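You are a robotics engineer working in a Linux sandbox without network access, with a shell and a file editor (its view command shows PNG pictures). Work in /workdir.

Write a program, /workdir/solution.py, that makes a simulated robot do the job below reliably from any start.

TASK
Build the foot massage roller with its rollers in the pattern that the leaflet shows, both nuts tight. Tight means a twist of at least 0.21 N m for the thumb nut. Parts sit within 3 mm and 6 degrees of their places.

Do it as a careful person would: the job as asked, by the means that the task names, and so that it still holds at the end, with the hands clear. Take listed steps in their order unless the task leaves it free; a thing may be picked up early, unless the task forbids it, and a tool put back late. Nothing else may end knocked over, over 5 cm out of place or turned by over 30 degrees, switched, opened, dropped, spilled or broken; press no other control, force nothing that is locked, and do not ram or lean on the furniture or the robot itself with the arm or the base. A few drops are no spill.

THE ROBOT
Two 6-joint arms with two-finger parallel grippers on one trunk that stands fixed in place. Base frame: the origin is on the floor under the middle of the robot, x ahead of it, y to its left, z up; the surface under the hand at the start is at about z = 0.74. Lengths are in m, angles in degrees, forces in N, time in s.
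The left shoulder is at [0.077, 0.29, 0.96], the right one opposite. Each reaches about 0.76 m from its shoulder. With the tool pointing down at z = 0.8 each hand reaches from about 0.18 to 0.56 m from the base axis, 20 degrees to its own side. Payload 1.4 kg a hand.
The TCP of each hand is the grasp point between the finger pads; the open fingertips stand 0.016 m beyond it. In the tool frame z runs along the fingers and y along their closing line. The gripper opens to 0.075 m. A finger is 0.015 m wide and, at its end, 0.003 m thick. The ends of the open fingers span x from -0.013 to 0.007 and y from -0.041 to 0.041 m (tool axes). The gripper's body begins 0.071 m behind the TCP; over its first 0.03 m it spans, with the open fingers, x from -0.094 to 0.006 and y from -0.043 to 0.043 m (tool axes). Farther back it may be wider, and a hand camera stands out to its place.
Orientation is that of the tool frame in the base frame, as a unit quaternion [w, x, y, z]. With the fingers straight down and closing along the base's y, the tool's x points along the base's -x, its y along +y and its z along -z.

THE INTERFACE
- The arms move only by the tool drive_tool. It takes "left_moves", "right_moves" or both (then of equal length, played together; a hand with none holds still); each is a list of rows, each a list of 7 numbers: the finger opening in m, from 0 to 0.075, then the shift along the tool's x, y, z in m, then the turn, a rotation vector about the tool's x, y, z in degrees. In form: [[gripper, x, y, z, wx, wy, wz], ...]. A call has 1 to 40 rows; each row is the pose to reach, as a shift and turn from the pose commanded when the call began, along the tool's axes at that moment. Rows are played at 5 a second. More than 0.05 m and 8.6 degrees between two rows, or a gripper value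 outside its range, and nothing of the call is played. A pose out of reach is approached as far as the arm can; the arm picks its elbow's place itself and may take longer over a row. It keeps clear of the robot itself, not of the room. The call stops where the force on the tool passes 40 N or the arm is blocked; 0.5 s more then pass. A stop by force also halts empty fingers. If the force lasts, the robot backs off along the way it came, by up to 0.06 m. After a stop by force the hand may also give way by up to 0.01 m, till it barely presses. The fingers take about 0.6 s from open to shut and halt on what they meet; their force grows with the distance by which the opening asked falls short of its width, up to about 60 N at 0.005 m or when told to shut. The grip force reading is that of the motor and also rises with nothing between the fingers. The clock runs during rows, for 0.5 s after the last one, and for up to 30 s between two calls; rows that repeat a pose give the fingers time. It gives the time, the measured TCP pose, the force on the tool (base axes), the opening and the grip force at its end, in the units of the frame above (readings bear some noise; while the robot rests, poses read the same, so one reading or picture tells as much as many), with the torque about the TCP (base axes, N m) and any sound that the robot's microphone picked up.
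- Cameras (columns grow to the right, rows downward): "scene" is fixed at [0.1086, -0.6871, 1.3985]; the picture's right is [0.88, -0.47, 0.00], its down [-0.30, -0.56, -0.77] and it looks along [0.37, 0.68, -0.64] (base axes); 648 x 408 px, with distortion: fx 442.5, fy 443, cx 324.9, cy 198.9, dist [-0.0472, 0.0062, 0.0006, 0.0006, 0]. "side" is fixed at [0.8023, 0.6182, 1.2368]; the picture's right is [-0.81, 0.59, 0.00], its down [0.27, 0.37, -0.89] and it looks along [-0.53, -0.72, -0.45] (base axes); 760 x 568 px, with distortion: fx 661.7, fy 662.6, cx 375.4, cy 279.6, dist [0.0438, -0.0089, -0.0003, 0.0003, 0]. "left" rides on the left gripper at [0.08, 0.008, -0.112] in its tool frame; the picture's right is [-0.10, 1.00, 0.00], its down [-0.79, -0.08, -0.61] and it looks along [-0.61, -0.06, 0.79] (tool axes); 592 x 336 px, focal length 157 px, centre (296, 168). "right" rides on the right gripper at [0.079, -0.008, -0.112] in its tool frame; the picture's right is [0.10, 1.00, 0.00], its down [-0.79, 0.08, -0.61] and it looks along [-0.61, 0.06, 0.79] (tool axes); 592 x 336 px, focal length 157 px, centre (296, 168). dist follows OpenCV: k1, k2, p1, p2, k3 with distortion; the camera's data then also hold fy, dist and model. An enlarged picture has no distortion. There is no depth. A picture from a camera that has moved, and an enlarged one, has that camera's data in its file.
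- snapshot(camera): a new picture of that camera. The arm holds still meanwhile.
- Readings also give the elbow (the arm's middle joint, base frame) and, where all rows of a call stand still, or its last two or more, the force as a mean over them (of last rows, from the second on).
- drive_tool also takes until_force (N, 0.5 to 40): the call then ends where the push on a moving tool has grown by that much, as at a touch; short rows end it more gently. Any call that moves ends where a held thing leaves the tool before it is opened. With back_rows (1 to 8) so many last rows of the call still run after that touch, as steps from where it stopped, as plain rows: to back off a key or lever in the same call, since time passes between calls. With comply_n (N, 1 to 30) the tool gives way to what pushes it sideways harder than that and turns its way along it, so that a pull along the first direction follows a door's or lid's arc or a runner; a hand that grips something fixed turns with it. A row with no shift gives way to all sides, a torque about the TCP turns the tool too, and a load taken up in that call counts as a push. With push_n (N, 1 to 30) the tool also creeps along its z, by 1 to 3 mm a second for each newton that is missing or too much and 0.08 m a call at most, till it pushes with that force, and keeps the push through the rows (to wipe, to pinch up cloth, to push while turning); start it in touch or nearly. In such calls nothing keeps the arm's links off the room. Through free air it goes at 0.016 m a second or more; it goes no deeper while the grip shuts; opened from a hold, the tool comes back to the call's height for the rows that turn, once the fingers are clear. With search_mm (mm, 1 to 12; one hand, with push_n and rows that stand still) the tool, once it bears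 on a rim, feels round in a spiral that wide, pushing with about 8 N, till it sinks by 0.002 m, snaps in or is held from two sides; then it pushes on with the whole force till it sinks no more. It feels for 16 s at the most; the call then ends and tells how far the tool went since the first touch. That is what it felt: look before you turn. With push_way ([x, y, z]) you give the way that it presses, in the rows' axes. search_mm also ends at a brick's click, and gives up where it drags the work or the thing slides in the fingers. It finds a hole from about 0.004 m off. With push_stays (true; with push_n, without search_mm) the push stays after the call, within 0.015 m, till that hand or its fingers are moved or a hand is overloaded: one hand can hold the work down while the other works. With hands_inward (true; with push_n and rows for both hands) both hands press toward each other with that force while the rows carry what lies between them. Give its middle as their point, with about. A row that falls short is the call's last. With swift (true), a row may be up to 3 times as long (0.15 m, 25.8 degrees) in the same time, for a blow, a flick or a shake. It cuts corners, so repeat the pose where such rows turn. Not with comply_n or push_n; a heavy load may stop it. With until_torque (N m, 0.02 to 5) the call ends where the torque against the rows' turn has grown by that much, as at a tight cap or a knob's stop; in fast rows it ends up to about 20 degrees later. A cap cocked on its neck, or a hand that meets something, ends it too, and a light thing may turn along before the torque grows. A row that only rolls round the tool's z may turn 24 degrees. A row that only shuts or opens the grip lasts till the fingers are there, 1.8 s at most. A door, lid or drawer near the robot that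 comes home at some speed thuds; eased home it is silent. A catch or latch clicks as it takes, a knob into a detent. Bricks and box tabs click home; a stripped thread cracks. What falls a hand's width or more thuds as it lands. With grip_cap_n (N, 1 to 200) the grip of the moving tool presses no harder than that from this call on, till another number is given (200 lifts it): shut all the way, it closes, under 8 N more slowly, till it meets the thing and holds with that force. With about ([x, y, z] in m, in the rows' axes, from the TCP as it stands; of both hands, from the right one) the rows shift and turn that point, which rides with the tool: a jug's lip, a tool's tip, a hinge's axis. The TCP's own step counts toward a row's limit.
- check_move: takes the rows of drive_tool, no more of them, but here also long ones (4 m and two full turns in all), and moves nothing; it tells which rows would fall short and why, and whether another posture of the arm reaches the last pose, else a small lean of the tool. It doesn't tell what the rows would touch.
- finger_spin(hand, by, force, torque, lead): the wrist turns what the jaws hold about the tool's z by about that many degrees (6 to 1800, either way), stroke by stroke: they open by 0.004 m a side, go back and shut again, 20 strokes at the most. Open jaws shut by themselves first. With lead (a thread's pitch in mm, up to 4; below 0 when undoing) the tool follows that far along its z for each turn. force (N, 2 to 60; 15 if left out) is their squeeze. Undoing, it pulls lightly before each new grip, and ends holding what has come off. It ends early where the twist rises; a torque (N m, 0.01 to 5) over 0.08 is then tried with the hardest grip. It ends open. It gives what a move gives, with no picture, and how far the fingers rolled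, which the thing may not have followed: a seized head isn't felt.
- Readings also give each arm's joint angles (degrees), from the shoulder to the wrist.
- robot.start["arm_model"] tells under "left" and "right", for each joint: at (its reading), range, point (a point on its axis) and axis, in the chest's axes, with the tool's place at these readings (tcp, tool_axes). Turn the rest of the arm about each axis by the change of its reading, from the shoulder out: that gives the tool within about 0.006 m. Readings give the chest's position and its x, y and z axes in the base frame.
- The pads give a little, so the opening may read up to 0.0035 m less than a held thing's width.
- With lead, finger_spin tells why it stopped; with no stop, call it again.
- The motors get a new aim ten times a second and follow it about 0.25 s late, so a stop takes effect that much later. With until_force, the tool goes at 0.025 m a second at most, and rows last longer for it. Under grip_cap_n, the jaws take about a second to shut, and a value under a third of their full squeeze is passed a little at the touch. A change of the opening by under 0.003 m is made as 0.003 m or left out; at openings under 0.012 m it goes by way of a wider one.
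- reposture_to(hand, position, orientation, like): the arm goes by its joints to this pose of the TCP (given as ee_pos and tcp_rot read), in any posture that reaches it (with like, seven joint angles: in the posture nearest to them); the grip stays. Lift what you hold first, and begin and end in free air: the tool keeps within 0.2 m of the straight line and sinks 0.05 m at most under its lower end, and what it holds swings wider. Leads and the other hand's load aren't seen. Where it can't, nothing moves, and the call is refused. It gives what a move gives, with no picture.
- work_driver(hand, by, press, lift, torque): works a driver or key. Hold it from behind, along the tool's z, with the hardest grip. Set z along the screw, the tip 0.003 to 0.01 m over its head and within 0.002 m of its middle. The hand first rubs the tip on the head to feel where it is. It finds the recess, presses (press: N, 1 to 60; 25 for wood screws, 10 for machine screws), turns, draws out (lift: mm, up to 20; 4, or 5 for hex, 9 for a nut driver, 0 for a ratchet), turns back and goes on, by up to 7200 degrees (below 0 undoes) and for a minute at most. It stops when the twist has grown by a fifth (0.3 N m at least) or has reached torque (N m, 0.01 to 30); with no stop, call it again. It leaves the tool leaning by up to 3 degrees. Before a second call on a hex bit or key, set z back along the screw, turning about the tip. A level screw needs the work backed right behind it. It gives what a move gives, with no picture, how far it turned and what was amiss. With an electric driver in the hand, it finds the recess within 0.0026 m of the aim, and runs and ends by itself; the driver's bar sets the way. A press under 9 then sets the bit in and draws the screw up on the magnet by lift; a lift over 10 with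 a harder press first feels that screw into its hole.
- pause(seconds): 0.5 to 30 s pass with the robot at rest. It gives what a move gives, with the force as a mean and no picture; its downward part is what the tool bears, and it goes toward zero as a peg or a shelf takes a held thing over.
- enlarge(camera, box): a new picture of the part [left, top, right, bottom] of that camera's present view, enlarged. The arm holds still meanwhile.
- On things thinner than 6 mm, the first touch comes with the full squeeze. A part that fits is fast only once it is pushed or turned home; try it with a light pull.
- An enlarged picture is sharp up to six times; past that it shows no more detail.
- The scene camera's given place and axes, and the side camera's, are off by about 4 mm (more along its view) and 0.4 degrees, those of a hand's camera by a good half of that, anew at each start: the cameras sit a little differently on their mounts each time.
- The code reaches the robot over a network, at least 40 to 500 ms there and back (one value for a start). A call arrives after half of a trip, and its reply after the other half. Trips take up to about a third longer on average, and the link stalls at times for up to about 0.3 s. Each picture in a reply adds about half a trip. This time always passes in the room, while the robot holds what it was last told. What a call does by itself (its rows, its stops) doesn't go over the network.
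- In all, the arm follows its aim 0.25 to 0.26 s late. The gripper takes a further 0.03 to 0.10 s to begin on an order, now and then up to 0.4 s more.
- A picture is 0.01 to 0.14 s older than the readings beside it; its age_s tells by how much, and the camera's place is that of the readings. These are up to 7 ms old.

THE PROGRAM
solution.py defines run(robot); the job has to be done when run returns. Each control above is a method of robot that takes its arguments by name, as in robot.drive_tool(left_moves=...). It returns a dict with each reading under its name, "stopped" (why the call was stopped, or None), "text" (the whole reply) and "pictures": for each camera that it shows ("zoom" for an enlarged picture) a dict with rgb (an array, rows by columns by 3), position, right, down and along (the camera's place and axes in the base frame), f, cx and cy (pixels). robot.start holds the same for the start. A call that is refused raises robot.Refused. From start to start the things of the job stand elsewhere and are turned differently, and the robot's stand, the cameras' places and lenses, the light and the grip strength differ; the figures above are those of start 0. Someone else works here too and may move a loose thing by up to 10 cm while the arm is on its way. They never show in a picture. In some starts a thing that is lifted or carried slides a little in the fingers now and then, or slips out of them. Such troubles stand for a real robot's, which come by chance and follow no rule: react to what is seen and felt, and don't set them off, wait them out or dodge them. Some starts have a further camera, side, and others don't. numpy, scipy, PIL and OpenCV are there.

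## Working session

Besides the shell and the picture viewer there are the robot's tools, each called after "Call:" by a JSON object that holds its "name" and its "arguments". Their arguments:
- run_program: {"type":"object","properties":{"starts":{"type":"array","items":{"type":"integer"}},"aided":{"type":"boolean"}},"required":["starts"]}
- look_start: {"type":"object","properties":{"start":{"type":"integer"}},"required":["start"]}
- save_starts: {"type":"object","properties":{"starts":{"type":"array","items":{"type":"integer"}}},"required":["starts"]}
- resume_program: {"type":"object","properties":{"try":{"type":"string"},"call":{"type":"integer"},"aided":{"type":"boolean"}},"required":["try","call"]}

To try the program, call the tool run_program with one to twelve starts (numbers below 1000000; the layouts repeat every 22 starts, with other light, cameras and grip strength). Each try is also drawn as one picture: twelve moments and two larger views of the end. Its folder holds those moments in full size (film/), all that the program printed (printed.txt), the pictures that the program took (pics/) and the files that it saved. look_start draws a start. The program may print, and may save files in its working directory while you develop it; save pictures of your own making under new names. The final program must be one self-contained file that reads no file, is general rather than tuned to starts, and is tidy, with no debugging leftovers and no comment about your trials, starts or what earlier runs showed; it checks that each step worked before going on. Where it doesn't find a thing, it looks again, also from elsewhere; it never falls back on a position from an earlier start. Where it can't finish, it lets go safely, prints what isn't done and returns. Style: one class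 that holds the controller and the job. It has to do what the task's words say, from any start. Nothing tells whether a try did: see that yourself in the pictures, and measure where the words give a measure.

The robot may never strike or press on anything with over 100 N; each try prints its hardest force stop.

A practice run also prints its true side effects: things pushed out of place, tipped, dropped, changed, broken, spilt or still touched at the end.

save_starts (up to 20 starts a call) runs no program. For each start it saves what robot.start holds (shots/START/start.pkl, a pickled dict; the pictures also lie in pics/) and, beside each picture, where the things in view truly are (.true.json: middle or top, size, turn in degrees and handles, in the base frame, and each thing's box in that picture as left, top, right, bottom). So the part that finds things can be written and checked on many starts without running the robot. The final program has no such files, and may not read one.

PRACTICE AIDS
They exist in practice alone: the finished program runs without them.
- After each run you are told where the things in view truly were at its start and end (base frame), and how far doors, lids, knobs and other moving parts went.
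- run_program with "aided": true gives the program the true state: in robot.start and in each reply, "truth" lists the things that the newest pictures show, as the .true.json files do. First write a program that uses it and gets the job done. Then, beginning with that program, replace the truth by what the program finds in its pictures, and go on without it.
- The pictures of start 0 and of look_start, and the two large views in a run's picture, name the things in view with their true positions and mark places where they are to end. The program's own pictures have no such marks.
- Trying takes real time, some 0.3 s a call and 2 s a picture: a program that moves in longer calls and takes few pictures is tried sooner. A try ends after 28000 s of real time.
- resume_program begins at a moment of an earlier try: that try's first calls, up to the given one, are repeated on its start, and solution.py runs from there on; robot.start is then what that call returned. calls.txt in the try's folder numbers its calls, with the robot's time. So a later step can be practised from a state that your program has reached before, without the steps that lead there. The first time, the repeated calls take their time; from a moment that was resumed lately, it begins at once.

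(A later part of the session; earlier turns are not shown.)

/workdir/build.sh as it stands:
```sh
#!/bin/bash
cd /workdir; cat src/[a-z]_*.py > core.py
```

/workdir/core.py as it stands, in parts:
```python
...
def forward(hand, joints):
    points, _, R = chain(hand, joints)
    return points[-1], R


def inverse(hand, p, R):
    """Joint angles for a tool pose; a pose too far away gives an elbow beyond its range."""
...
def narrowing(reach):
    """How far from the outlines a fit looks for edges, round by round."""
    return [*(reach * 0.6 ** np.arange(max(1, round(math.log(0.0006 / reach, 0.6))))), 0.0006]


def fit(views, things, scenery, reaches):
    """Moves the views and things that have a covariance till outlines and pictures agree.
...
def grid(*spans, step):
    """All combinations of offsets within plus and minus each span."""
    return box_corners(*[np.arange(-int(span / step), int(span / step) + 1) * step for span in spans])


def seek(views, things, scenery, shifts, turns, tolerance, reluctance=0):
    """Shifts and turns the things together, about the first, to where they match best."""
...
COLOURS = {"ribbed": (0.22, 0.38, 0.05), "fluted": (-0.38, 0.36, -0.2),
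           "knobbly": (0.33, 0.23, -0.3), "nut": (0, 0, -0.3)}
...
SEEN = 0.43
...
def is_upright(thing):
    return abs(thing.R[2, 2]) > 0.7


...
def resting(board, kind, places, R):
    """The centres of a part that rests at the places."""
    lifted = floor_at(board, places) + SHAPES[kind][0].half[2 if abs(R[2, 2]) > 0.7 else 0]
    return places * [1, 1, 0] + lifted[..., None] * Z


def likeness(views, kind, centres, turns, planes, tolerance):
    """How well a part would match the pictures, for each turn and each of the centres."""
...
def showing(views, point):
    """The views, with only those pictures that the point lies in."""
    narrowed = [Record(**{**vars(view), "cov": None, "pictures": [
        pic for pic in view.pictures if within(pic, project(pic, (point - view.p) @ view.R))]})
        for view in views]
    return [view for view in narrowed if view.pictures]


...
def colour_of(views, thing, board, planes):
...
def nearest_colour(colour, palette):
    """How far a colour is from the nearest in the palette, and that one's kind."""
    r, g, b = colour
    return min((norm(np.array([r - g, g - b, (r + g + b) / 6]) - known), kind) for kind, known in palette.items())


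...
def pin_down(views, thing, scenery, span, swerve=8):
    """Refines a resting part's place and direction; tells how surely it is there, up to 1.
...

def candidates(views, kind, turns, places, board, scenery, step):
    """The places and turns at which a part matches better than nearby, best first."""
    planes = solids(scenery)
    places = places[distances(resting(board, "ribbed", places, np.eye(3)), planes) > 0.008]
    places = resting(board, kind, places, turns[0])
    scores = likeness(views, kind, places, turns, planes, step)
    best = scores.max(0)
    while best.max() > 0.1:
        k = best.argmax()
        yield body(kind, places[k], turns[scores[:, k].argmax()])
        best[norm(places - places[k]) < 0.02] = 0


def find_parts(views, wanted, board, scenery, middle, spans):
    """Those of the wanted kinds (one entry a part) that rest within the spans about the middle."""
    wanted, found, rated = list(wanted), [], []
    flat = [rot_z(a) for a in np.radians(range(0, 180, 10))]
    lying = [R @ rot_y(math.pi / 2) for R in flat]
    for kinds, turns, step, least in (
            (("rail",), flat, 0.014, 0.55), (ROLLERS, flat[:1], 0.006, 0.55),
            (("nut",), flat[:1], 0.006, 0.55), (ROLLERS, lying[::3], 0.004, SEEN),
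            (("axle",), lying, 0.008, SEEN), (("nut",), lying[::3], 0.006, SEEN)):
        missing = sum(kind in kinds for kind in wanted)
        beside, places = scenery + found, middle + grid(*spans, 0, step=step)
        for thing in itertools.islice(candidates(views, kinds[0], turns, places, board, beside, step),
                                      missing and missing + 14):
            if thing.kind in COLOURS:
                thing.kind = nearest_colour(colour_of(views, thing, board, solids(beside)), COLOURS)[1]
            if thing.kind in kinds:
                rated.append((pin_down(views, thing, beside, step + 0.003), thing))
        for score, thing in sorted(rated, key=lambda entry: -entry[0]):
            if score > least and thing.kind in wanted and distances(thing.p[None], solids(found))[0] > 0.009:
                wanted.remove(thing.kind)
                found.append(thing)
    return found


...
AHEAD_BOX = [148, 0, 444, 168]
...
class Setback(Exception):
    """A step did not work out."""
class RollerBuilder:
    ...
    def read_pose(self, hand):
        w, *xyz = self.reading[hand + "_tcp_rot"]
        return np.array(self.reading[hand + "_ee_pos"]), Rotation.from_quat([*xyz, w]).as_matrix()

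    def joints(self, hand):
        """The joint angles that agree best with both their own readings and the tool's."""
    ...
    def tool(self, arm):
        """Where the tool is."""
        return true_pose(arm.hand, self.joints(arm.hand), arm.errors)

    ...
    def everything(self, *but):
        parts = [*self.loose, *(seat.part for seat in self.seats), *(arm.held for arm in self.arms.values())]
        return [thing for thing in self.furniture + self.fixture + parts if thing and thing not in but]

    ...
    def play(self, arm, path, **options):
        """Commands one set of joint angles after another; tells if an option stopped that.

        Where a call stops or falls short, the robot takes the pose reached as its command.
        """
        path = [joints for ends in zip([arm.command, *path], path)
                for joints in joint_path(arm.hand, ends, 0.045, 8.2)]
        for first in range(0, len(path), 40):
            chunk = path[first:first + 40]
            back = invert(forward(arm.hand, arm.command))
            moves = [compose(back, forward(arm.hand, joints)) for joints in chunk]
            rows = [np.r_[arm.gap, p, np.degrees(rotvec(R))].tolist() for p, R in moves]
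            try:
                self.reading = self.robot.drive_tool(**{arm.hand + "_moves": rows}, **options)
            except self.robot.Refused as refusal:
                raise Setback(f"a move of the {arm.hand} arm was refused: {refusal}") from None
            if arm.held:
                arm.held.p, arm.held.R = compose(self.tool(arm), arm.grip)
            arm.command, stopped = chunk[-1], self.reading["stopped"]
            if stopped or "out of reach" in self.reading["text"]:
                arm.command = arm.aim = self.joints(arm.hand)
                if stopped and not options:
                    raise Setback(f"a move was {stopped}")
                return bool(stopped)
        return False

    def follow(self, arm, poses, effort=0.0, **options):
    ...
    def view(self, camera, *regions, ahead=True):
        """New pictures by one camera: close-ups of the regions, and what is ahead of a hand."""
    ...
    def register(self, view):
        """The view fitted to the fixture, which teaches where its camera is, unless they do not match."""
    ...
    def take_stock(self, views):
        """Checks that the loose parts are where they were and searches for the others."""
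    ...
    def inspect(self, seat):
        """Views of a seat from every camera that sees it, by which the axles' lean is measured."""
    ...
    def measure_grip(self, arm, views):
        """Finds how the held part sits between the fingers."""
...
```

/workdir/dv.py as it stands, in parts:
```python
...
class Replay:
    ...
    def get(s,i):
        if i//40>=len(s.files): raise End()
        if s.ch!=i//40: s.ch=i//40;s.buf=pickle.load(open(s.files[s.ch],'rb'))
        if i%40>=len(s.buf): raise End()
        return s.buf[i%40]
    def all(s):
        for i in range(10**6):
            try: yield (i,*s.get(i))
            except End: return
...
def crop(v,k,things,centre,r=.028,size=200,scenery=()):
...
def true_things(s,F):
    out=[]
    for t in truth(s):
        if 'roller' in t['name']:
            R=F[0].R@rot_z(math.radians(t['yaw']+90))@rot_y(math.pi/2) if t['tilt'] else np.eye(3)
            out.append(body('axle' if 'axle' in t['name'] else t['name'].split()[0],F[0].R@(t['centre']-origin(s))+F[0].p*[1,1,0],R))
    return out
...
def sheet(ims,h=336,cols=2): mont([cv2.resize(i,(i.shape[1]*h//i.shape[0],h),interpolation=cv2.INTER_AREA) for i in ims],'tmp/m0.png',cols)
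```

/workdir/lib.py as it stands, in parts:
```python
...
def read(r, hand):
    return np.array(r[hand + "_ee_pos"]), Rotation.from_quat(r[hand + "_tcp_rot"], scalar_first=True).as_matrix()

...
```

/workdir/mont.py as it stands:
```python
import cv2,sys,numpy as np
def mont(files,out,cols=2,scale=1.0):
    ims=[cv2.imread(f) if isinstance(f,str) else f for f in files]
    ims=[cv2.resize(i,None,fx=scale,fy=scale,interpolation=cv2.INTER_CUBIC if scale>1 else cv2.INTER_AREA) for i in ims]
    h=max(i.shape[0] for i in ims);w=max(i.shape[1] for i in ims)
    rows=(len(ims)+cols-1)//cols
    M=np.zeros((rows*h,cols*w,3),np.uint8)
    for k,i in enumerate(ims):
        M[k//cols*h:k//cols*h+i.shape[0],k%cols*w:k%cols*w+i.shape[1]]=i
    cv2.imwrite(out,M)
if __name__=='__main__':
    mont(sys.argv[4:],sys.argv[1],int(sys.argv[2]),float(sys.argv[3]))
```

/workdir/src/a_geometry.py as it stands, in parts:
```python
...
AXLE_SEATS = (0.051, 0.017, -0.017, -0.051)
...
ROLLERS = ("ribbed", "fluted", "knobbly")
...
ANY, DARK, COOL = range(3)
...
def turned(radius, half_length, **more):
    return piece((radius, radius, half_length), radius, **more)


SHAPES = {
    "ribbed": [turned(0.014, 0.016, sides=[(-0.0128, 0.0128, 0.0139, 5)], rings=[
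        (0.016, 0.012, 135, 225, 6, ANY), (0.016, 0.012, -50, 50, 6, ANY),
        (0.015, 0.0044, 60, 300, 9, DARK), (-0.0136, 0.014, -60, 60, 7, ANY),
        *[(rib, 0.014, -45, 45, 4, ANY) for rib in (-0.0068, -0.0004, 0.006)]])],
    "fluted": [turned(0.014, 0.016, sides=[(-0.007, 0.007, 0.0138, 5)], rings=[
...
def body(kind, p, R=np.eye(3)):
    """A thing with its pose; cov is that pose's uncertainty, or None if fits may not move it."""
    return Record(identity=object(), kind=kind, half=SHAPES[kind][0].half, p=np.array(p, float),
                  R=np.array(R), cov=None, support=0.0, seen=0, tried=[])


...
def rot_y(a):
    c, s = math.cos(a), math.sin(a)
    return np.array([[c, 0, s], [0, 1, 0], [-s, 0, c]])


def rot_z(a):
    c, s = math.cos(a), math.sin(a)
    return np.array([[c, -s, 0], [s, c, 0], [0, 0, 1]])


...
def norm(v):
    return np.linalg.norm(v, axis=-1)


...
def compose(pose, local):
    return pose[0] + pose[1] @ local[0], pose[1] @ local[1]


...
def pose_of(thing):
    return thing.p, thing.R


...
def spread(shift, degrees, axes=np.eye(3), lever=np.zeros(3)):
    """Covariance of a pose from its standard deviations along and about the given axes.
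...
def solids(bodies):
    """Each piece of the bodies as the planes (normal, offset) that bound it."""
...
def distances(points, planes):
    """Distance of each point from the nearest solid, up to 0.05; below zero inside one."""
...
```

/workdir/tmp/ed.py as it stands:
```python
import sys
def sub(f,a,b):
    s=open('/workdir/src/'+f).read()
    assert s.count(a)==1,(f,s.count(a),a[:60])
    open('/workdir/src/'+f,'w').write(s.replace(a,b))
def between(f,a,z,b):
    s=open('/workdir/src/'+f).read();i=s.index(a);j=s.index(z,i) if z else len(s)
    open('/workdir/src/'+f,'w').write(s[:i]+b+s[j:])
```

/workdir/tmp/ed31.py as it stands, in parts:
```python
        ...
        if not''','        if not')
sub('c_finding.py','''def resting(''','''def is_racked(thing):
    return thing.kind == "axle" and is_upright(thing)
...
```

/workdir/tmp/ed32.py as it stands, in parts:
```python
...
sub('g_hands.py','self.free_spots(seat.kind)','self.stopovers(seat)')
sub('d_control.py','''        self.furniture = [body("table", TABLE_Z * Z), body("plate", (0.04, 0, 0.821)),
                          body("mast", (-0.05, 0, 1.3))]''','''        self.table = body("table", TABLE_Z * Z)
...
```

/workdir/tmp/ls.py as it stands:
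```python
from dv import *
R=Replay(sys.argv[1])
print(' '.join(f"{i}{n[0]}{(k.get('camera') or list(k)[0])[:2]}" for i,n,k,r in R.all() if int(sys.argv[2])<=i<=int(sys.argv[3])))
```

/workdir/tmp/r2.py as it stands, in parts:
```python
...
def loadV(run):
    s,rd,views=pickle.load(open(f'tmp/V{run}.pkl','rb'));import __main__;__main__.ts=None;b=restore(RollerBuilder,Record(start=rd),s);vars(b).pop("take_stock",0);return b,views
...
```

View /workdir/tmp/m0.png

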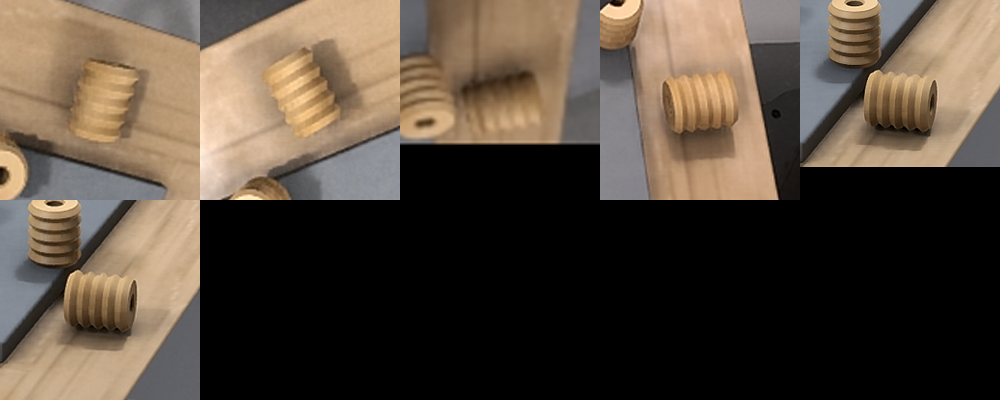

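```bash
cd /workdir && cat > tmp/r6.py <<'E'
from tmp.r2 import *
flat = [rot_z(a) for a in np.radians(range(0, 180, 10))]
lying = [R @ rot_y(math.pi / 2) for R in flat][::3]
for run in sys.argv[1:]:
    s=int(run.split('start')[1]);b,views=loadV(run)
    A=true_things(s,b.fixture);T=[t for t in A if t.kind in ROLLERS and not is_upright(t)]
    if not any(t.kind=='ribbed' for t in T): continue
    pl=solids(b.everything()+[t for t in A if t not in T]);places=b.board.p+grid(.26,.48,0,step=.004)
    places=places[distances(resting(b.board,'ribbed',places,np.eye(3)),pl)>.008];places=resting(b.board,'ribbed',places,lying[0])
    S={tol:likeness(views,'ribbed',places,lying,pl,tol) for tol in (.004,.002,.001)}
    S['4+1']=(S[.004]+S[.001])/2
    out=[]
    for tol,sc in S.items():
        best=sc.max(0);C=[]
        for _ in range(80):
            k=best.argmax();C.append((places[k],best[k]));best[norm(places-places[k])<.02]=0
        out.append(f'{tol}: '+' '.join(t.kind[0]+next((f'{i}({100*v:.0f})' for i,(p,v) in enumerate(C) if norm(p-t.p)<.009),'--') for t in T)+f' [{100*C[10][1]:.0f}]')
    print(s,*out,sep=' | ',flush=True)
E
(./py tmp/r6.py $(ls tmp/V032* | sed 's/tmp.V//;s/.pkl//') > tmp/a.txt 2>&1 & ./py tmp/r6.py $(ls tmp/V029* | sed 's/tmp.V//;s/.pkl//') > tmp/b.txt 2>&1; wait); cat tmp/a.txt tmp/b.txt | cut -c1-220
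```

```text
46 | 0.004: r5(27) f2(35) k3(29) r1(38) f0(38) [24] | 0.002: r4(26) f0(34) k3(26) r2(31) f1(33) [19] | 0.001: r3(26) f0(33) k4(24) r2(30) f1(31) [18] | 4+1: r5(24) f1(34) k3(27) r2(34) f0(35) [20]
50 | 0.004: k2(35) k6(26) r1(37) f0(38) [25] | 0.002: k1(32) k10(23) r2(31) f0(34) [23] | 0.001: k1(32) k7(22) r2(31) f0(34) [22] | 4+1: k2(33) k6(24) r1(34) f0(36) [23]
53 | 0.004: r-- k6(29) r7(27) r2(33) [26] | 0.002: r29(19) k2(30) r8(26) r0(35) [23] | 0.001: r28(17) k2(29) r3(26) r0(35) [22] | 4+1: r-- k2(29) r8(25) r0(34) [23]
54 | 0.004: k0(38) k4(31) r5(31) [27] | 0.002: k0(39) k13(24) r1(34) [25] | 0.001: k0(38) k16(21) r1(32) [23] | 4+1: k0(38) k9(24) r1(31) [24]
56 | 0.004: r0(39) k3(32) r6(31) [29] | 0.002: r0(41) k35(19) r1(34) [24] | 0.001: r0(41) k35(18) r1(34) [24] | 4+1: r0(40) k12(25) r1(32) [26]
59 | 0.004: f0(38) r-- [29] | 0.002: f0(35) r7(27) [26] | 0.001: f1(34) r4(27) [23] | 4+1: f0(36) r23(22) [25]
64 | 0.004: k0(35) r27(26) [29] | 0.002: k0(34) r2(29) [25] | 0.001: k0(32) r1(29) [23] | 4+1: k0(34) r13(24) [25]
65 | 0.004: r2(33) k0(38) [30] | 0.002: r0(39) k1(32) [23] | 0.001: r0(37) k5(26) [23] | 4+1: r0(35) k1(32) [26]
23 | 0.004: f1(38) r13(30) [32] | 0.002: f1(37) r9(27) [24] | 0.001: f1(35) r5(26) [24] | 4+1: f1(37) r10(27) [27]
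26 | 0.004: r4(27) k1(32) [25] | 0.002: r6(23) k4(24) [21] | 0.001: r6(23) k4(24) [21] | 4+1: r5(25) k3(26) [23]
28 | 0.004: k3(29) k4(28) r5(28) f2(29) [24] | 0.002: k0(27) k11(19) r1(26) f3(23) [19] | 0.001: k1(25) k4(21) r0(27) f3(22) [18] | 4+1: k1(26) k4(24) r0(27) f2(25) [21]
30 | 0.004: r4(30) f0(35) [28] | 0.002: r10(22) f0(33) [22] | 0.001: r11(21) f0(32) [22] | 4+1: r12(23) f0(33) [24]
32 | 0.004: k0(38) k14(28) r16(27) [28] | 0.002: k0(41) k17(25) r5(30) [27] | 0.001: k0(41) k16(22) r2(30) [26] | 4+1: k0(39) k18(24) r6(29) [27]
33 | 0.004: f0(38) r1(34) [26] | 0.002: f0(37) r1(29) [23] | 0.001: f0(37) r1(29) [20] | 4+1: f0(37) r1(32) [23]
37 | 0.004: f0(35) r15(27) [29] | 0.002: f4(28) r3(28) [26] | 0.001: f6(27) r2(28) [25] | 4+1: f1(31) r4(28) [26]
40 | 0.004: r0(39) r10(26) k1(36) [26] | 0.002: r0(43) r1(36) k2(34) [22] | 0.001: r0(42) r1(39) k2(32) [21] | 4+1: r0(41) r2(32) k1(34) [23]
41 | 0.004: r22(26) k1(35) f0(38) [31] | 0.002: r8(26) k1(32) f0(33) [26] | 0.001: r12(25) k1(31) f0(33) [25] | 4+1: r14(25) k1(33) f0(35) [27]
```

```bash
cd /workdir && cat > tmp/r6.py <<'E'
from tmp.r2 import *
flat = [rot_z(a) for a in np.radians(range(0, 180, 10))]
lying = [R @ rot_y(math.pi / 2) for R in flat][::3]
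SHAPES['ribs']=[turned(0.014, 0.016, rings=[(h, 0.013, -45, 45, 3, ANY) for h in np.linspace(-0.013, 0.013, 13)])]
for run in sys.argv[1:]:
    s=int(run.split('start')[1]);b,views=loadV(run)
    A=true_things(s,b.fixture);T=[t for t in A if t.kind in ROLLERS and not is_upright(t)]
    if not any(t.kind=='ribbed' for t in T): continue
    sc=b.everything()+[t for t in A if t not in T]
    pl=solids(sc);places=b.board.p+grid(.26,.48,0,step=.004)
    places=places[distances(resting(b.board,'ribbed',places,np.eye(3)),pl)>.008];places=resting(b.board,'ribbed',places,lying[0])
    S=likeness(views,'ribs',places,lying,pl,.001)
    best=S.max(0);out=[]
    for _ in range(9):
        k=best.argmax();t=body('ribbed',places[k],lying[S[:,k].argmax()]);v=best[k];best[norm(places-places[k])<.02]=0
        m=min(T,key=lambda x:norm(x.p-t.p));d=norm(m.p-t.p);c=nearest_colour(colour_of(views,t,b.board,pl),COLOURS)[1]
        q=pin_down(views,t,sc,.007) if c=='ribbed' else 0
        out.append(f'{100*v:.0f}/{100*q:.0f}'+(f'{m.kind[0].upper()}({d*1e3:.0f},{norm(m.p-t.p)*1e3:.0f})' if d<.015 else ''))
    print(s,sum(t.kind=='ribbed' for t in T),*out,flush=True)
E
(./py tmp/r6.py $(ls tmp/V032* | sed 's/tmp.V//;s/.pkl//') > tmp/a.txt 2>&1 & ./py tmp/r6.py $(ls tmp/V029* | sed 's/tmp.V//;s/.pkl//') > tmp/b.txt 2>&1; wait); cat tmp/a.txt tmp/b.txt | cut -c1-220
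```

```text
46 2 31/29 30/20 30/21 28/22 27/0F(5,5) 26/22 26/26 25/0 25/0
50 1 40/26 38/23 36/25 35/27 35/16 34/25 32/21 31/12 30/0
53 3 35/27 34/33 33/38 33/33 32/30 32/26 32/35 31/33 31/32
54 1 34/25 34/25 33/0 30/0 29/35 29/23 28/26 28/34 27/31
56 2 32/28 30/14 29/29 29/0 28/13 27/28 27/13 27/22 27/12
59 1 45/24 45/31 45/37 44/33 42/34 42/30 40/38 39/21 37/17
64 1 35/16 33/27 32/35 29/0 29/37 29/29 29/21 28/23 28/29
65 1 37/25 35/0 33/0 32/0 32/29 31/0 31/30 30/24 30/0
23 1 33/27 32/25 31/0F(6,6) 31/24 31/23 30/0 30/23 30/24 30/28
26 1 41/17 35/23 34/26 32/21 31/0 29/27 28/28 27/21 27/0
28 1 36/14 35/20 30/16 29/19 28/12 28/28 26/13 26/21 26/14
30 1 33/24 31/16 31/20 31/22 30/0F(3,3) 28/20 28/22 28/25 28/24
32 1 33/30 30/25 30/34 30/21 29/29 29/24 29/22 29/22 29/23
33 1 33/13 30/23 30/0 29/25 29/13 28/0 28/0F(2,2) 28/14 28/0
37 1 37/28 34/40 34/13 32/14 32/31 32/37 30/24 30/17 30/35
40 2 41/32 39/28 31/15 31/31 31/21 30/14 28/22 27/21 26/41R(13,11)
41 1 33/24 32/0 32/0 32/29 31/14 31/15 31/26 31/14 30/0
```

```bash
cd /workdir && grep -h -A6 "choose.*ribbed LYING" runs/03[0-2]*/notes.txt runs/029*/notes.txt | grep " pick " | awk '{printf "%s ",$4}'; echo; cat > tmp/r6.py <<'E'
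from tmp.r2 import *
flat = [rot_z(a) for a in np.radians(range(0, 180, 10))]
lying = [R @ rot_y(math.pi / 2) for R in flat][::2]
for run in sys.argv[1:]:
    s=int(run.split('start')[1]);b,views=loadV(run)
    A=true_things(s,b.fixture);T=[t for t in A if t.kind=='ribbed' and not is_upright(t)]
    if not T: continue
    sc=b.everything()+[t for t in A if t not in T];t0=time.process_time()
    pl=solids(sc);places=b.board.p+grid(.26,.48,0,step=.004)
    places=places[distances(resting(b.board,'ribbed',places,np.eye(3)),pl)>.008];places=resting(b.board,'ribbed',places,lying[0])
    S=likeness(views,'ribbed',places,lying,pl,.001);t1=time.process_time()
    best=S.max(0);out=[];F=[];keep=[]
    for i in range(50):
        k=best.argmax();t=body('ribbed',places[k],lying[S[:,k].argmax()]);v=best[k];best[norm(places-places[k])<.02]=0
        m=min(T,key=lambda x:norm(x.p-t.p));d=norm(m.p-t.p);c=nearest_colour(colour_of(views,t,b.board,pl),COLOURS)[1]
        q=pin_down(views,t,sc,.007) if c=='ribbed' else 0
        if q: keep.append((t,q,d<.015,norm(m.p-t.p),i))
        if d<.015: out.append(f'#{i} {100*v:.0f}/{100*q:.0f}({d*1e3:.0f},{norm(m.p-t.p)*1e3:.0f})')
        else: F.append(round(100*q))
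    pickle.dump(keep,open(f'tmp/K{run}.pkl','wb'))
    print(s,len(T),*out,sorted(F)[-3:],round(t1-t0),round(time.process_time()-t1),flush=True)
E
(./py tmp/r6.py $(ls tmp/V032* | sed 's/tmp.V//;s/.pkl//') > tmp/a.txt 2>&1 & ./py tmp/r6.py $(ls tmp/V029* | sed 's/tmp.V//;s/.pkl//') > tmp/b.txt 2>&1; wait); cat tmp/a.txt tmp/b.txt | cut -c1-220
```

```text
0.58 0.71 0.77 0.62 0.68 0.70 0.70 0.73 0.65 0.75 0.74 0.74 0.71 0.71 0.68 0.56 0.72 0.64 0.63 0.63 0.68 0.69 
46 2 #0 32/51(2,1) #1 26/46(0,2) [27, 29, 30] 19 3
50 1 #0 31/52(3,1) [28, 29, 30] 17 4
53 3 #0 45/61(2,1) #2 33/57(2,1) #14 24/43(2,1) [36, 37, 38] 17 4
54 1 #0 32/57(1,1) [33, 33, 34] 17 3
56 2 #0 41/61(2,2) #1 34/44(2,2) [30, 31, 34] 17 3
59 1 #7 27/58(4,2) [36, 37, 40] 17 3
64 1 #0 29/48(3,1) [34, 35, 37] 17 4
65 1 #0 30/56(3,0) [26, 26, 27] 15 3
23 1 #5 26/52(3,2) [28, 28, 32] 19 2
26 1 #7 23/49(4,1) [27, 29, 30] 17 2
28 1 #0 27/44(4,0) [23, 24, 25] 16 3
30 1 #11 21/53(2,0) [25, 26, 27] 16 2
32 1 #0 30/55(1,1) [34, 36, 36] 16 3
33 1 #0 29/59(4,1) [28, 29, 36] 18 3
37 1 #1 33/62(1,1) [37, 38, 41] 19 3
40 2 #0 42/56(1,1) #1 39/57(2,1) [28, 31, 34] 17 3
41 1 #10 25/46(2,1) [29, 31, 33] 17 3
```

```bash
cd /workdir && grep -h "choose 1[78]" runs/032*/notes.txt | grep LYING; grep -h "NOTE [rfk]\{12\}" runs/032_start60/notes.txt; cat > tmp/r4.py <<'E'
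from tmp.r2 import *
ims=[]
for run,p in (('032_start59',(.229,-.303,.755)),('032_start59',(.169,-.554,.755))):
    b,views=loadV(run)
    ims+=[i for i in [crop(v,k,[],np.array(p),.05,200) for v in views for k in range(len(v.pictures))] if i is not None][-5:]
sheet(ims,200,5)
E
./py tmp/r4.py
```

```text
962 t1264 choose 18 nut LYING [-0.17 -0.23 -0.02] left (60, 0.008, 0) 10.79 4.65 0.00 10
53 t63 NOTE rffrkkkkrffr [506  24] 2
```

View /workdir/tmp/m0.png

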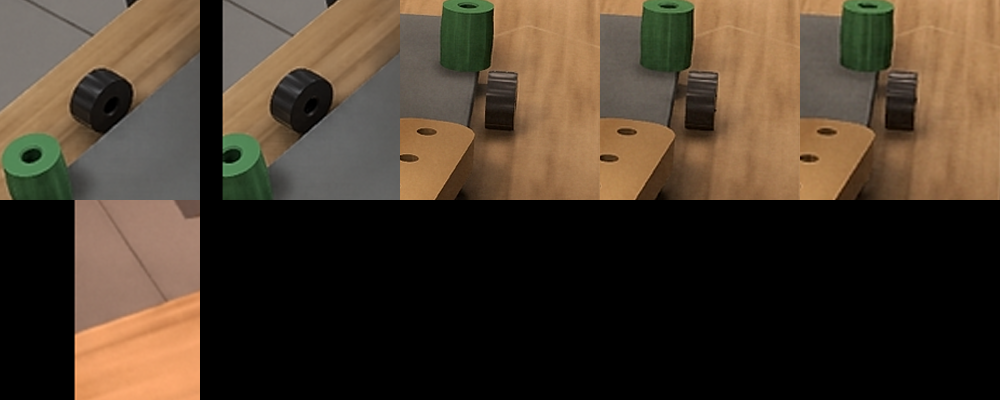

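```bash
cd /workdir/tmp && cat > e_.py <<'E'
from ed import *
sub('d_control.py','''        Where a call stops or falls short, the robot takes the pose reached as its command.
''','''        Where a call stops, the robot takes the pose reached as its command; where it falls
        short, only that pose's turn.
''')
sub('d_control.py','''            if stopped or "out of reach" in self.reading["text"]:
                arm.command = arm.aim = self.joints(arm.hand)
                if stopped and not options:
                    raise Setback(f"a move was {stopped}")
                return bool(stopped)
        return False
''','''            if stopped:
                arm.command = arm.aim = self.joints(arm.hand)
                if not options:
                    raise Setback(f"a move was {stopped}")
                return True
            if "out of reach" in self.reading["text"]:
                arm.command = inverse(arm.hand, forward(arm.hand, arm.command)[0], self.read_pose(arm.hand)[1])
                if np.abs(arm.command - self.joints(arm.hand)).max() > math.radians(12):
                    arm.command = self.joints(arm.hand)
                    raise Setback(f"a place is out of the {arm.hand} hand's reach")
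        return False
''')
sub('c_finding.py','''def candidates(views, kind, turns, places, board, scenery, step):''','''def candidates(views, kind, turns, places, board, scenery, tolerance):''')
sub('c_finding.py','''    scores = likeness(views, kind, places, turns, planes, step)
''','''    scores = likeness(views, kind, places, turns, planes, tolerance)
''')
between('c_finding.py','''    for kinds, turns, step, least in (''','''        for score, thing in sorted(rated''','''    for kinds, turns, step, tolerance, least in (
            (("rail",), flat, 0.014, 0.014, 0.55),
            (ROLLERS, flat[:1], 0.006, 0.006, 0.55),
            (("nut",), flat[:1], 0.006, 0.006, 0.55),
            (("fluted", "knobbly"), lying[::3], 0.004, 0.004, SEEN),
            (("axle",), lying, 0.008, 0.008, SEEN),
            (("nut",), lying[::3], 0.006, 0.006, SEEN),
            (("ribbed",), lying[::2], 0.004, 0.001, 0.38)):
        beside, places = scenery + found, middle + grid(*spans, 0, step=step)
        for thing in itertools.islice(candidates(views, kinds[0], turns, places, board, beside, tolerance),
                                      40 * any(kind in wanted for kind in kinds)):
            if thing.kind in COLOURS:
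                thing.kind = nearest_colour(colour_of(views, thing, board, solids(beside)), COLOURS)[1]
            if thing.kind in kinds and thing.kind in wanted and len(showing(views, thing.p)) > 1:
                rated.append((pin_down(views, thing, beside, step + 0.003), thing))
''')
E
python3 e_.py; cd ..; ./build.sh; cat > tmp/r7.py <<'E'
from tmp.r2 import *
import core
pd=core.pin_down
def p2(v,t,*a):
    t.score=pd(v,t,*a);ALL.append(t);return t.score
core.pin_down=p2
for run in sys.argv[1:]:
    s=int(run.split('start')[1]);b,views=loadV(run);ALL=[];t0=time.process_time();r=b.take_stock(views);A=true_things(s,b.fixture)
    out=[]
    for t in b.loose:
        d=min([norm(t.p-a.p) for a in A if a.kind==t.kind]+[1]) if t.kind not in('nut','rail') else 0
        if d>.004 or t.score<.6: out.append(f"{t.kind[:3]}{'' if is_upright(t) else 'L'}{100*t.score:.0f}"+(f' OFF{d*1e3:.0f}' if d>.004 else ''))
    F={}
    for t in ALL:
        if min(norm(t.p-x.p) for x in b.loose)>.025: k=t.kind[:3]+('' if is_upright(t) else 'L');F[k]=max(F.get(k,0),round(100*t.score))
    print(s,r,len(b.loose),round(time.process_time()-t0),*out,'| false',*[f'{k}{v}' for k,v in F.items()],flush=True)
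E
(./py tmp/r7.py $(ls tmp/V032* | sed 's/tmp.V//;s/.pkl//') > tmp/a.txt 2>&1 & ./py tmp/r7.py $(ls tmp/V029* | sed 's/tmp.V//;s/.pkl//') > tmp/b.txt 2>&1; wait); cat tmp/a.txt tmp/b.txt | cut -c1-220
```

```text
46 True 19 56 nut60 ribL51 ribL46 | false rai62 rib33 kno22 nut17 ribL29
50 True 19 57 axl60 ribL52 | false rai65 rib31 nut18 ribL32
53 True 19 60 ribL57 ribL43 | false rai65 kno42 rib25 nut15 ribL38
54 True 19 56 ribL57 | false rai64 rib33 flu40 nut21 ribL35
56 True 19 57 knoL57 ribL44 | false rai64 rib23 nut25 ribL34
57 True 19 35 knoL57 | false rai66 kno18 rib27 nut17
59 True 19 62 ribL58 | false rai66 rib26 kno25 nut20 nutL55 ribL44
60 True 19 44 | false rai66 rib29 kno25 nut18 nutL44
64 True 19 53 axl60 ribL48 | false rai63 rib23 nut20 ribL37
65 True 19 42 ribL56 | false rai59 rib28 nut23 ribL33
23 True 19 52 ribL52 | false rai66 rib28 nut20 ribL28
26 True 19 53 ribL49 | false rai64 rib33 kno26 nut21 ribL30
28 True 19 56 axl59 fluL58 ribL44 | false rai59 rib24 nut17 ribL29
30 True 19 51 ribL53 | false rai64 rib25 nut17 ribL27
32 True 19 54 axl60 ribL55 | false rai66 rib29 nut20 ribL36
33 True 19 59 ribL59 | false rai65 rib24 flu49 nut17 ribL36
37 True 19 58 | false rai66 rib35 nut21 nutL43 ribL41
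40 True 19 54 axl59 axl56 ribL57 ribL56 | false rai62 rib24 nut16 ribL34
41 True 19 51 axl59 axl54 flu51 ribL46 | false rai62 rib24 nut17 ribL31
```

```bash
cd /workdir && for s in 60 61; do awk '/MARK 16/{p=1} /MARK 17/{p=0} p' runs/032_start$s/notes.txt | grep -v "settle\|MARK\| reg \|seen\|empty" | cut -c1-150 | head -34; echo; done
```

```text
668 t794 choose 16 rail up [-0.11 -0.01 -0.01] left (30, 0.008, 0) 3.37 2.60 0.00 -91
677 t808 pick 0.90 43.10 [ 0.21  0.13  0.15 -0.    0.    0.05]
691 t821  lower 17.50 True  off [-0.49  0.46 15.44] lag [-0.38  0.08 -2.05  0.1   0.15 -0.06] [7.0, -2.6, 1.0] 43.10
693 t824  lower 0.00 False pushed off [-0.04 -0.88 10.4 ] lag [ 0.33 -1.24 10.37 -0.45 -0.66 -0.14] [-0.7, 0.0, 7.2] 43.10
700 t846 NOTE relax True
705 t849 NOTE search 12.32 12.01
707 t852  lower 0.00 False pushed off [ 0.6  -1.58 10.92] lag [-0.04 -0.98 10.91 -0.15 -0.67 -0.12] [-2.9, 1.1, 8.0] 43.10
710 t871 NOTE relax True
715 t874 NOTE search 10.92 11.42
717 t878  lower 0.00 False pushed off [ 1.77 -0.11 10.8 ] lag [ 0.87 -0.34 10.76 -0.48 -1.14 -0.08] [-0.3, 1.8, 8.4] 43.10
718 t880 SETBACK the rail does not go into its place
767 t941 part rail False 0.14 0.29 1755 [-2.65  2.65  0.18 -0.23  0.9   0.21]
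767 t941 stock True 3 3
767 t941 part ribbed True 0.67 0.86 567 [ 0.86 -1.09  0.63  0.22  0.23 -0.  ]
767 t941 part fluted True 0.71 0.87 468 [ 0.76 -0.51  0.26 -0.38  0.45 -0.  ]
767 t941 part fluted True 0.72 0.86 484 [ 0.72 -0.19  0.26  0.12  0.28  0.  ]
767 t941 part ribbed True 0.61 0.84 547 [ 0.37 -0.19  0.59 -0.01  0.42 -0.  ]
767 t941 choose 16 rail up [-0.11  0.   -0.01] left (30, 0.008, 0) 3.31 2.58 0.00 -91
775 t956 pick 0.91 43.40 [ 0.2  -0.59  0.12 -0.    0.   -0.03]
791 t971  lower 17.50 True  off [-0.18  0.49 14.61] lag [-0.11 -0.05 -2.88  0.07  0.09 -0.04] [6.0, -2.8, -0.7] 43.40
792 t973  lower 0.00 True  off [ 0.41 -1.62  2.85] lag [ 0.54 -2.    2.79 -0.52 -0.2   0.15] [0.1, 1.3, 3.6] 43.40
798 t975 part rail True 0.74 0.90 530 [ 0.93 -0.09  0.26 -0.01 -0.15 -0.06]

556 t818 choose 16 rail up [-0.11 -0.01 -0.01] left (30, 0.008, 0) 2.94 2.36 0.00 -89
563 t834 pick 0.91 43.30 [ 0.4   0.29  0.15 -0.    0.    0.08]
587 t863  lower 17.50 True  off [-0.95 -0.13 20.8 ] lag [ 1.32  0.09  3.26 -0.27 -0.21  0.16] [4.2, -2.8, -0.3] 43.30
589 t867  lower 0.00 False pushed off [-0.87 -1.54 10.68] lag [ 0.03 -1.21 10.58 -0.77 -0.24 -0.09] [2.2, -0.9, 2.6] 43.30
595 t889 NOTE relax True
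599 t892 NOTE search 11.55 11.56
601 t896  lower 0.00 False pushed off [ 0.28 -0.96 11.06] lag [-0.2   0.14 10.99 -0.59 -0.39  0.06] [0.6, 1.6, 2.0] 43.30
604 t916 NOTE relax True
608 t920 NOTE search 11.06 10.76
609 t921  lower 0.00 True  off [ 0.22 -0.07  1.44] lag [ 1.34  0.57  1.4  -0.29 -0.3   0.12] [6.1, -4.8, 1.8] 43.30
614 t924 part rail True 0.61 0.71 380 [-0.13  0.18  0.36 -0.04 -0.05  0.03]
```

```bash
cd /workdir && cat tmp/e2.py; ./py - <<'E'
from dv import *
R=Replay('032_start60')
for i in (689,698,704):
    n,k,r=R.get(i);print(i,n,k.get('camera'),[t for t in r.get('truth',[]) if 'axle' in t['name']][:2])
E
```

```text
from dv import *
run=sys.argv[1];R=Replay(run);s=int(run.split('start')[1]);o=origin(s);last=None
for i,n,k,r in R.all():
    if i<int(sys.argv[2]): continue
    if i>int(sys.argv[3]): break
    T=r.get('truth')
    if T and k.get('camera')=='scene':
        A=sorted([t for t in T if abs(t['centre'][0]-o[0])<.01 and abs(t['centre'][1]-o[1])<.06 and ('axle' in t['name'] or .84<t['centre'][2]<.86)],key=lambda t:('axle' not in t['name'],-t['centre'][1]))
        l=' '.join(f"{'A' if 'axle' in t['name'] else 'r'}({(t['centre'][0]-o[0])*1e3:.0f},{((t['centre'][1]-o[1])*1e3)%34-17:.0f},t{t['tilt']})" for t in A)
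        if l!=last: print(i,l)
        last=l
print(A[0])
689 enlarge scene [{'name': 'roller axle', 'centre': [0.499, -0.021, 0.817], 'size': [0.008, 0.008, 0.124], 'yaw': -97.0, 'tilt': 0, 'foot_top_z': [0.755, 0.879]}, {'name': 'roller axle', 'centre': [0.5, 0.012, 0.817], 'size': [0.008, 0.008, 0.124], 'yaw': -88.0, 'tilt': 1, 'foot_top_z': [0.755, 0.88]}]
698 drive_tool None [{'name': 'roller axle', 'centre': [0.5, -0.021, 0.817], 'size': [0.008, 0.008, 0.124], 'yaw': -97.0, 'tilt': 0, 'foot_top_z': [0.755, 0.879]}, {'name': 'roller axle', 'centre': [0.5, 0.012, 0.817], 'size': [0.008, 0.008, 0.124], 'yaw': -88.0, 'tilt': 1, 'foot_top_z': [0.755, 0.88]}]
704 enlarge side [{'name': 'roller axle', 'centre': [0.5, -0.022, 0.817], 'size': [0.008, 0.008, 0.124], 'yaw': -97.0, 'tilt': 0, 'foot_top_z': [0.755, 0.879]}, {'name': 'roller axle', 'centre': [0.501, 0.012, 0.817], 'size': [0.008, 0.008, 0.124], 'yaw': -88.0, 'tilt': 1, 'foot_top_z': [0.755, 0.88]}]
```

```bash
cd /workdir && ./py tmp/ls.py 032_start60 684 716 | tr '\n' ';' | cut -c1-900; cat tmp/q1.py
```

```text
684dle 685dle 686dle 687ele 688eri 689esc 690esi 691dle 692dle 693dle 694ele 695eri 696esc 697esi 698dle 699dle 700dle 701ele 702eri 703esc 704esi 705dle 706dle 707dle 708dle 709dle 710dle 711ele 712eri 713esc 714esi 715dle 716dle;
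from dv import *
import core,zlib
exec(open('harness.py').read())
def at(run,call):
    R=Replay(run);S=pickle.load(open(f'runs/{run}/states.pkl','rb'))
    j=call
    while 'left_ee_pos' not in R.get(j)[2]: j-=1
    R.start=R.unpack(R.get(j)[2]);R.i=call
    return restore(RollerBuilder,R,S[call])
if __name__=='__main__':
  import re
  out=[]
  for f in sorted(glob.glob('runs/02[0-4]*/notes.txt')):
    run=f.split('/')[1]
    for l in open(f):
      m=re.match(r'(\d+) t\d+ choose (\d+) (\w+) LYING \[(.*?)\] (\w+)',l)
      if not m: continue
      call=int(m[1]);S=pickle.load(open(f'runs/{run}/states.pkl','rb'));k=max(c for c in S if c<=call)
      b=at(run,k);R=b.robot;p=np.array(m[4].split(),float)+b.frame.p
      t=min(b.loose,key=lambda t:norm(t.p-p))
      if k!=call: continue
      while R.get(R.i+1)[0]=='drive_tool': b.reading=R.drive_tool()
      v=b.register(b.view(m[5],around(t,.02)))
      out.append((run,call,v,t,b.everything(t)));print(run,call,t.kind,v.trusted)
  pickle.dump(out,open('tmp/lying.pkl','wb'))
```

```bash
cd /workdir && ./py - <<'E'
from dv import *
ims=[]
for run,ks in (('032_start60',(689,696,690,697)),):
    R=Replay(run)
    for k in ks:
        im=cv2.imdecode(R.get(k)[2]['pictures']['zoom']['rgb'],1)[...,::-1].copy();ims.append(im);print(im.shape)
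sheet(ims,400,2)
E
```

```text
(411, 648, 3)
(411, 648, 3)
(568, 760, 3)
(568, 760, 3)
```

View /workdir/tmp/m0.png

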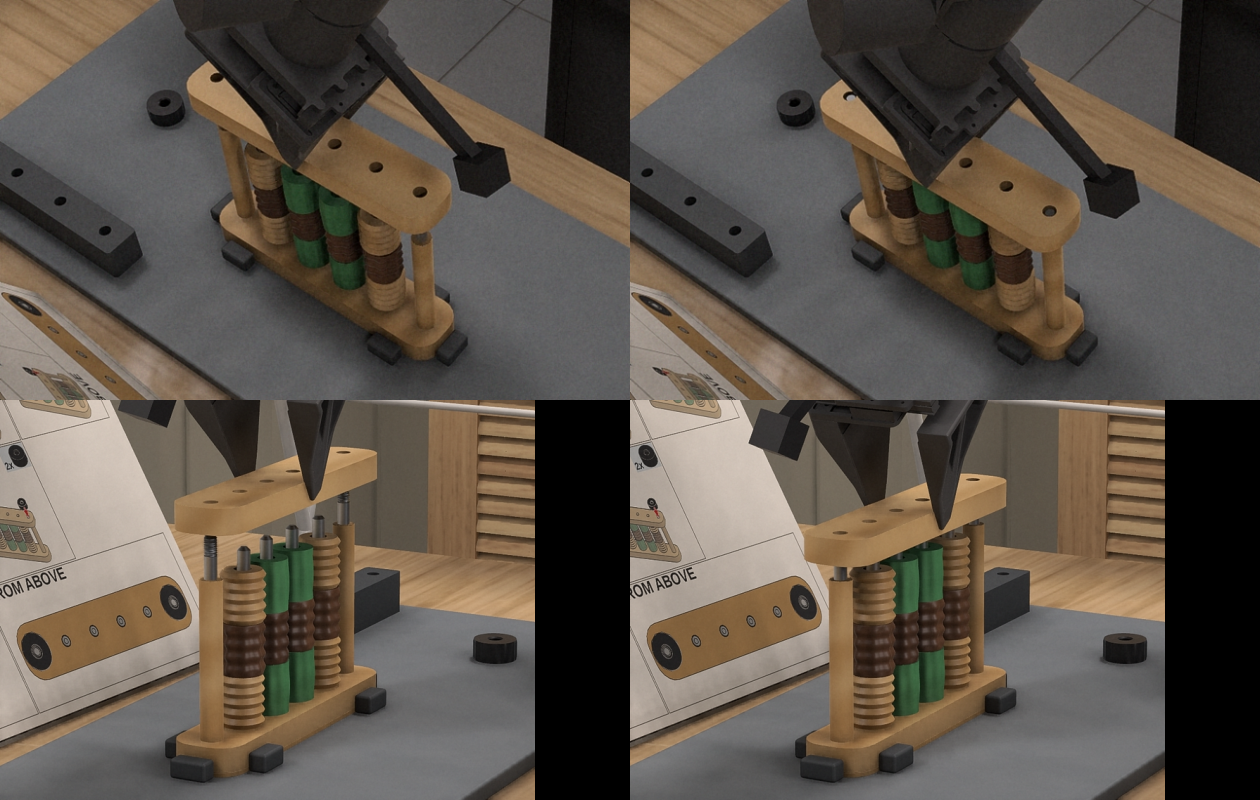

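```bash
cd /workdir && cat > tmp/e3.py <<'E'
from tmp.q1 import *
import re
np.set_printoptions(precision=1,suppress=True,linewidth=200)
for run in sys.argv[1:]:
    N=open(f'runs/{run}/notes.txt').read().split('\n')
    for j,l in enumerate(N):
        if ' choose 16 ' not in l: continue
        M=N[j+1:];h=next((x for x in M if 'MARK' in x),'')
        if 'held' not in h: continue
        lows=[x for x in M if ' lower ' in x];k=next(i for i,x in enumerate(lows) if 'lower 0.00' in x)
        call=int(lows[k-1].split()[0]);res=lows[k].split()[4]
        b=at(run,int(h.split()[0]));R=b.robot;arm=next(a for a in b.arms.values() if a.held)
        i=call
        while R.get(i)[0]=='drive_tool': i-=1
        while R.get(i)[0]!='drive_tool': i-=1
        last=i
        while R.i<=last:
            while R.get(R.i+1)[0]=='drive_tool': b.reading=R.drive_tool();arm.held.p,arm.held.R=compose(b.tool(arm),arm.grip)
            views=b.inspect(b.seats[16]);b.measure_grip(arm,views)
        F=b.frame;f0=pose_of(F);F.cov=spread(.001,.3);tops=[s.part for s in b.seats[12:16]]
        for t,s in zip(tops,b.seats[12:16]): t.p,t.R=pose_of(s);seek(views,[t],b.everything(t),grid(.004,.004,0,step=.001),[np.eye(3)],.0015);t.cov=spread(.001,1)
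        fit(views,[F,*tops],b.everything(),narrowing(.002))
        loc=lambda p,y:((p-F.p)@F.R-y*Y)[:2]*1e3
        print(run[-2:],res[0],'rol',*[loc(t.p,y) for t,y in zip(tops,AXLE_SEATS)],'tip',*[loc(s.part.p+.062*s.part.R[:,2],y) for s,y in zip(b.seats,AXLE_SEATS)],flush=True)
E
(./py tmp/e3.py 032_start{46,50,53,54,56,57} > tmp/a.txt 2>&1 & ./py tmp/e3.py 032_start{60,64,65,61,63} > tmp/b.txt 2>&1; wait); cat tmp/a.txt tmp/b.txt | cut -c1-220
```

```text
46 T rol [ 0.8 -1.5] [0.  0.5] [0.9 0.3] [ 0.4 -1.1] tip [ 0.3 -0. ] [0.6 0.2] [0.6 0.5] [ 0.5 -0.2]
50 F rol [-2.2  0.9] [-1.4 -0.2] [-0.6  0.1] [0.1 0.5] tip [-1.5  1.1] [-1.9  0.9] [-0.2 -0.3] [ 0.2 -0.2]
50 T rol [-1.6  1.1] [-0.5  0. ] [-0.3 -0.5] [-0.2  0.3] tip [ 1.1 -0.1] [-0.1  0. ] [0.3 1.2] [ 0.8 -0. ]
53 T rol [ 1.2 -0.4] [0.4 0.6] [-0.  -0.5] [0.2 0.4] tip [ 1.7 -1.4] [ 0.8 -2.2] [ 0.5 -1.3] [ 1.2 -2.5]
54 T rol [ 0.3 -1. ] [-1.   0.3] [-0.4 -1.9] [ 0.6 -0.9] tip [-0.6  0.9] [0.6 0.4] [-0.8 -1.1] [ 0.4 -0.2]
56 T rol [-0.7  0. ] [0.3 0.8] [ 0.9 -0.6] [-0.2 -2.4] tip [ 0.2 -0.8] [ 1.3 -0.1] [0.6 0.1] [-1.1 -0.9]
57 T rol [-0.8 -1.9] [-0.6  1.1] [0.4 0.7] [-1.5 -2.1] tip [ 0.2 -0.3] [0.3 2.1] [1.  1.2] [ 0.  -0.7]
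60 F rol [-0.7 -2.4] [ 1.1 -1.3] [ 1.3 -0.1] [0.2 0.2] tip [-0.5 -0.8] [ 1.5 -1.9] [ 1.2 -1. ] [-0.   0.3]
60 T rol [ 0.8 -1.1] [ 0.8 -0.8] [ 0.7 -0.1] [0.1 0.2] tip [ 0.5 -0.6] [ 0.4 -0.4] [ 0.3 -0.6] [ 0.9 -0.9]
64 T rol [ 0.5 -0.8] [ 1.4 -2.3] [-0.6 -1.3] [-0.9 -0.1] tip [ 0.3 -1.2] [ 0.6 -0.5] [-0.7 -1.5] [-0.4  0. ]
65 T rol [ 1.2 -2.4] [0.4 0.2] [-0.4 -2.8] [0.9 0.8] tip [-2.   0.5] [0.8 0.4] [-0.4  0.1] [-0.3  0.1]
61 F rol [0.2 0.9] [-0.3 -0. ] [0.5 0.4] [1.6 2.4] tip [-0.9  0.3] [ 0.3 -0.1] [ 0.5 -0.2] [ 0.2 -0.1]
63 T rol [-0.2 -2.5] [-0.5 -0.8] [-1.  -0.6] [-1. -1.] tip [-0.5 -1.4] [ 0.1 -0.5] [-1.7  0.3] [0.7 0.2]
```

```bash
cd /workdir && cat > tmp/e4.py <<'E'
from tmp.q1 import *
for a in sys.argv[1:]:
    run,call=a.split(':');b=at(run,int(call));R=b.robot;out=[]
    for n in range(400):
        nx=R.get(R.i+1)
        if nx[0]=='drive_tool': b.reading=R.drive_tool();continue
        if nx[1]['box']!=AHEAD_BOX: R.i+=1;continue
        v=b.register(b.view(nx[1]['camera']));out.append(f'{b.frame.seen}:{100*b.frame.support:.0f}')
        if len(out)==16: break
    print(a,*out)
E
grep -h "MARK setback" runs/032_start{46,50}/notes.txt | head -20 | tr '\n' ';'; ./py tmp/e4.py 032_start46:750 032_start60:718 032_start50:1040
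```

```text
750 t844 MARK setback;1199 t1385 MARK setback;1656 t1960 MARK setback;1937 t2228 MARK setback;1980 t2282 MARK setback;2022 t2339 MARK setback;740 t983 MARK setback;823 t1099 MARK setback;1040 t1389 MARK setback;1533 t1898 MARK setback;1807 t2339 MARK setback;032_start46:750 102:21 94:27 93:19 80:14 0:0 45:20 66:21 71:32 103:22 91:18 100:25 92:18 0:0 49:20 62:19 19:32
032_start60:718 48:100 124:98 110:97 94:94 75:95 0:0 42:98 57:95 41:85 129:96 108:85 105:89 69:83 0:0 45:100 40:98
032_start50:1040 95:44 93:24 101:34 81:42 5:20 48:40 62:55 70:60 98:45 87:45 108:40 55:53 0:0 42:17 42:45 18:100
```

```bash
cd /workdir && ls runs/032_start50 runs/032_start50/film | tr '\n' ' ' | cut -c1-1500 | sed 's/log[0-9]*.pkl //g'
```

```text
runs/032_start50: calls.txt film film.png notes.txt pics printed.txt solution.py states.pkl  runs/032_start50/film: 00_0s.png 01_53s.png 02_138s.png 03_266s.png 04_412s.png 05_631s.png 06_866s.png 07_1083s.png 08_1332s.png 09_1823s.png 10_2246s.png 11_2631s.png 
```

```bash
cd /workdir && ./py - <<'E'
from dv import *
R=Replay('032_start50');ims=[]
L=[i for i,n,k,r in R.all() if n=='enlarge' and k['camera']=='side' and i>1000];print(len(L))
for k in (min(i for i in L if i>1026),min(i for i in L if i>1100),min(i for i in L if i>1850),L[-1]):
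    print(k);ims.append(cv2.imdecode(R.get(k)[2]['pictures']['zoom']['rgb'],1)[...,::-1].copy())
sheet(ims,300,2)
E
```

```text
87
1030
1112
1851
1978
```

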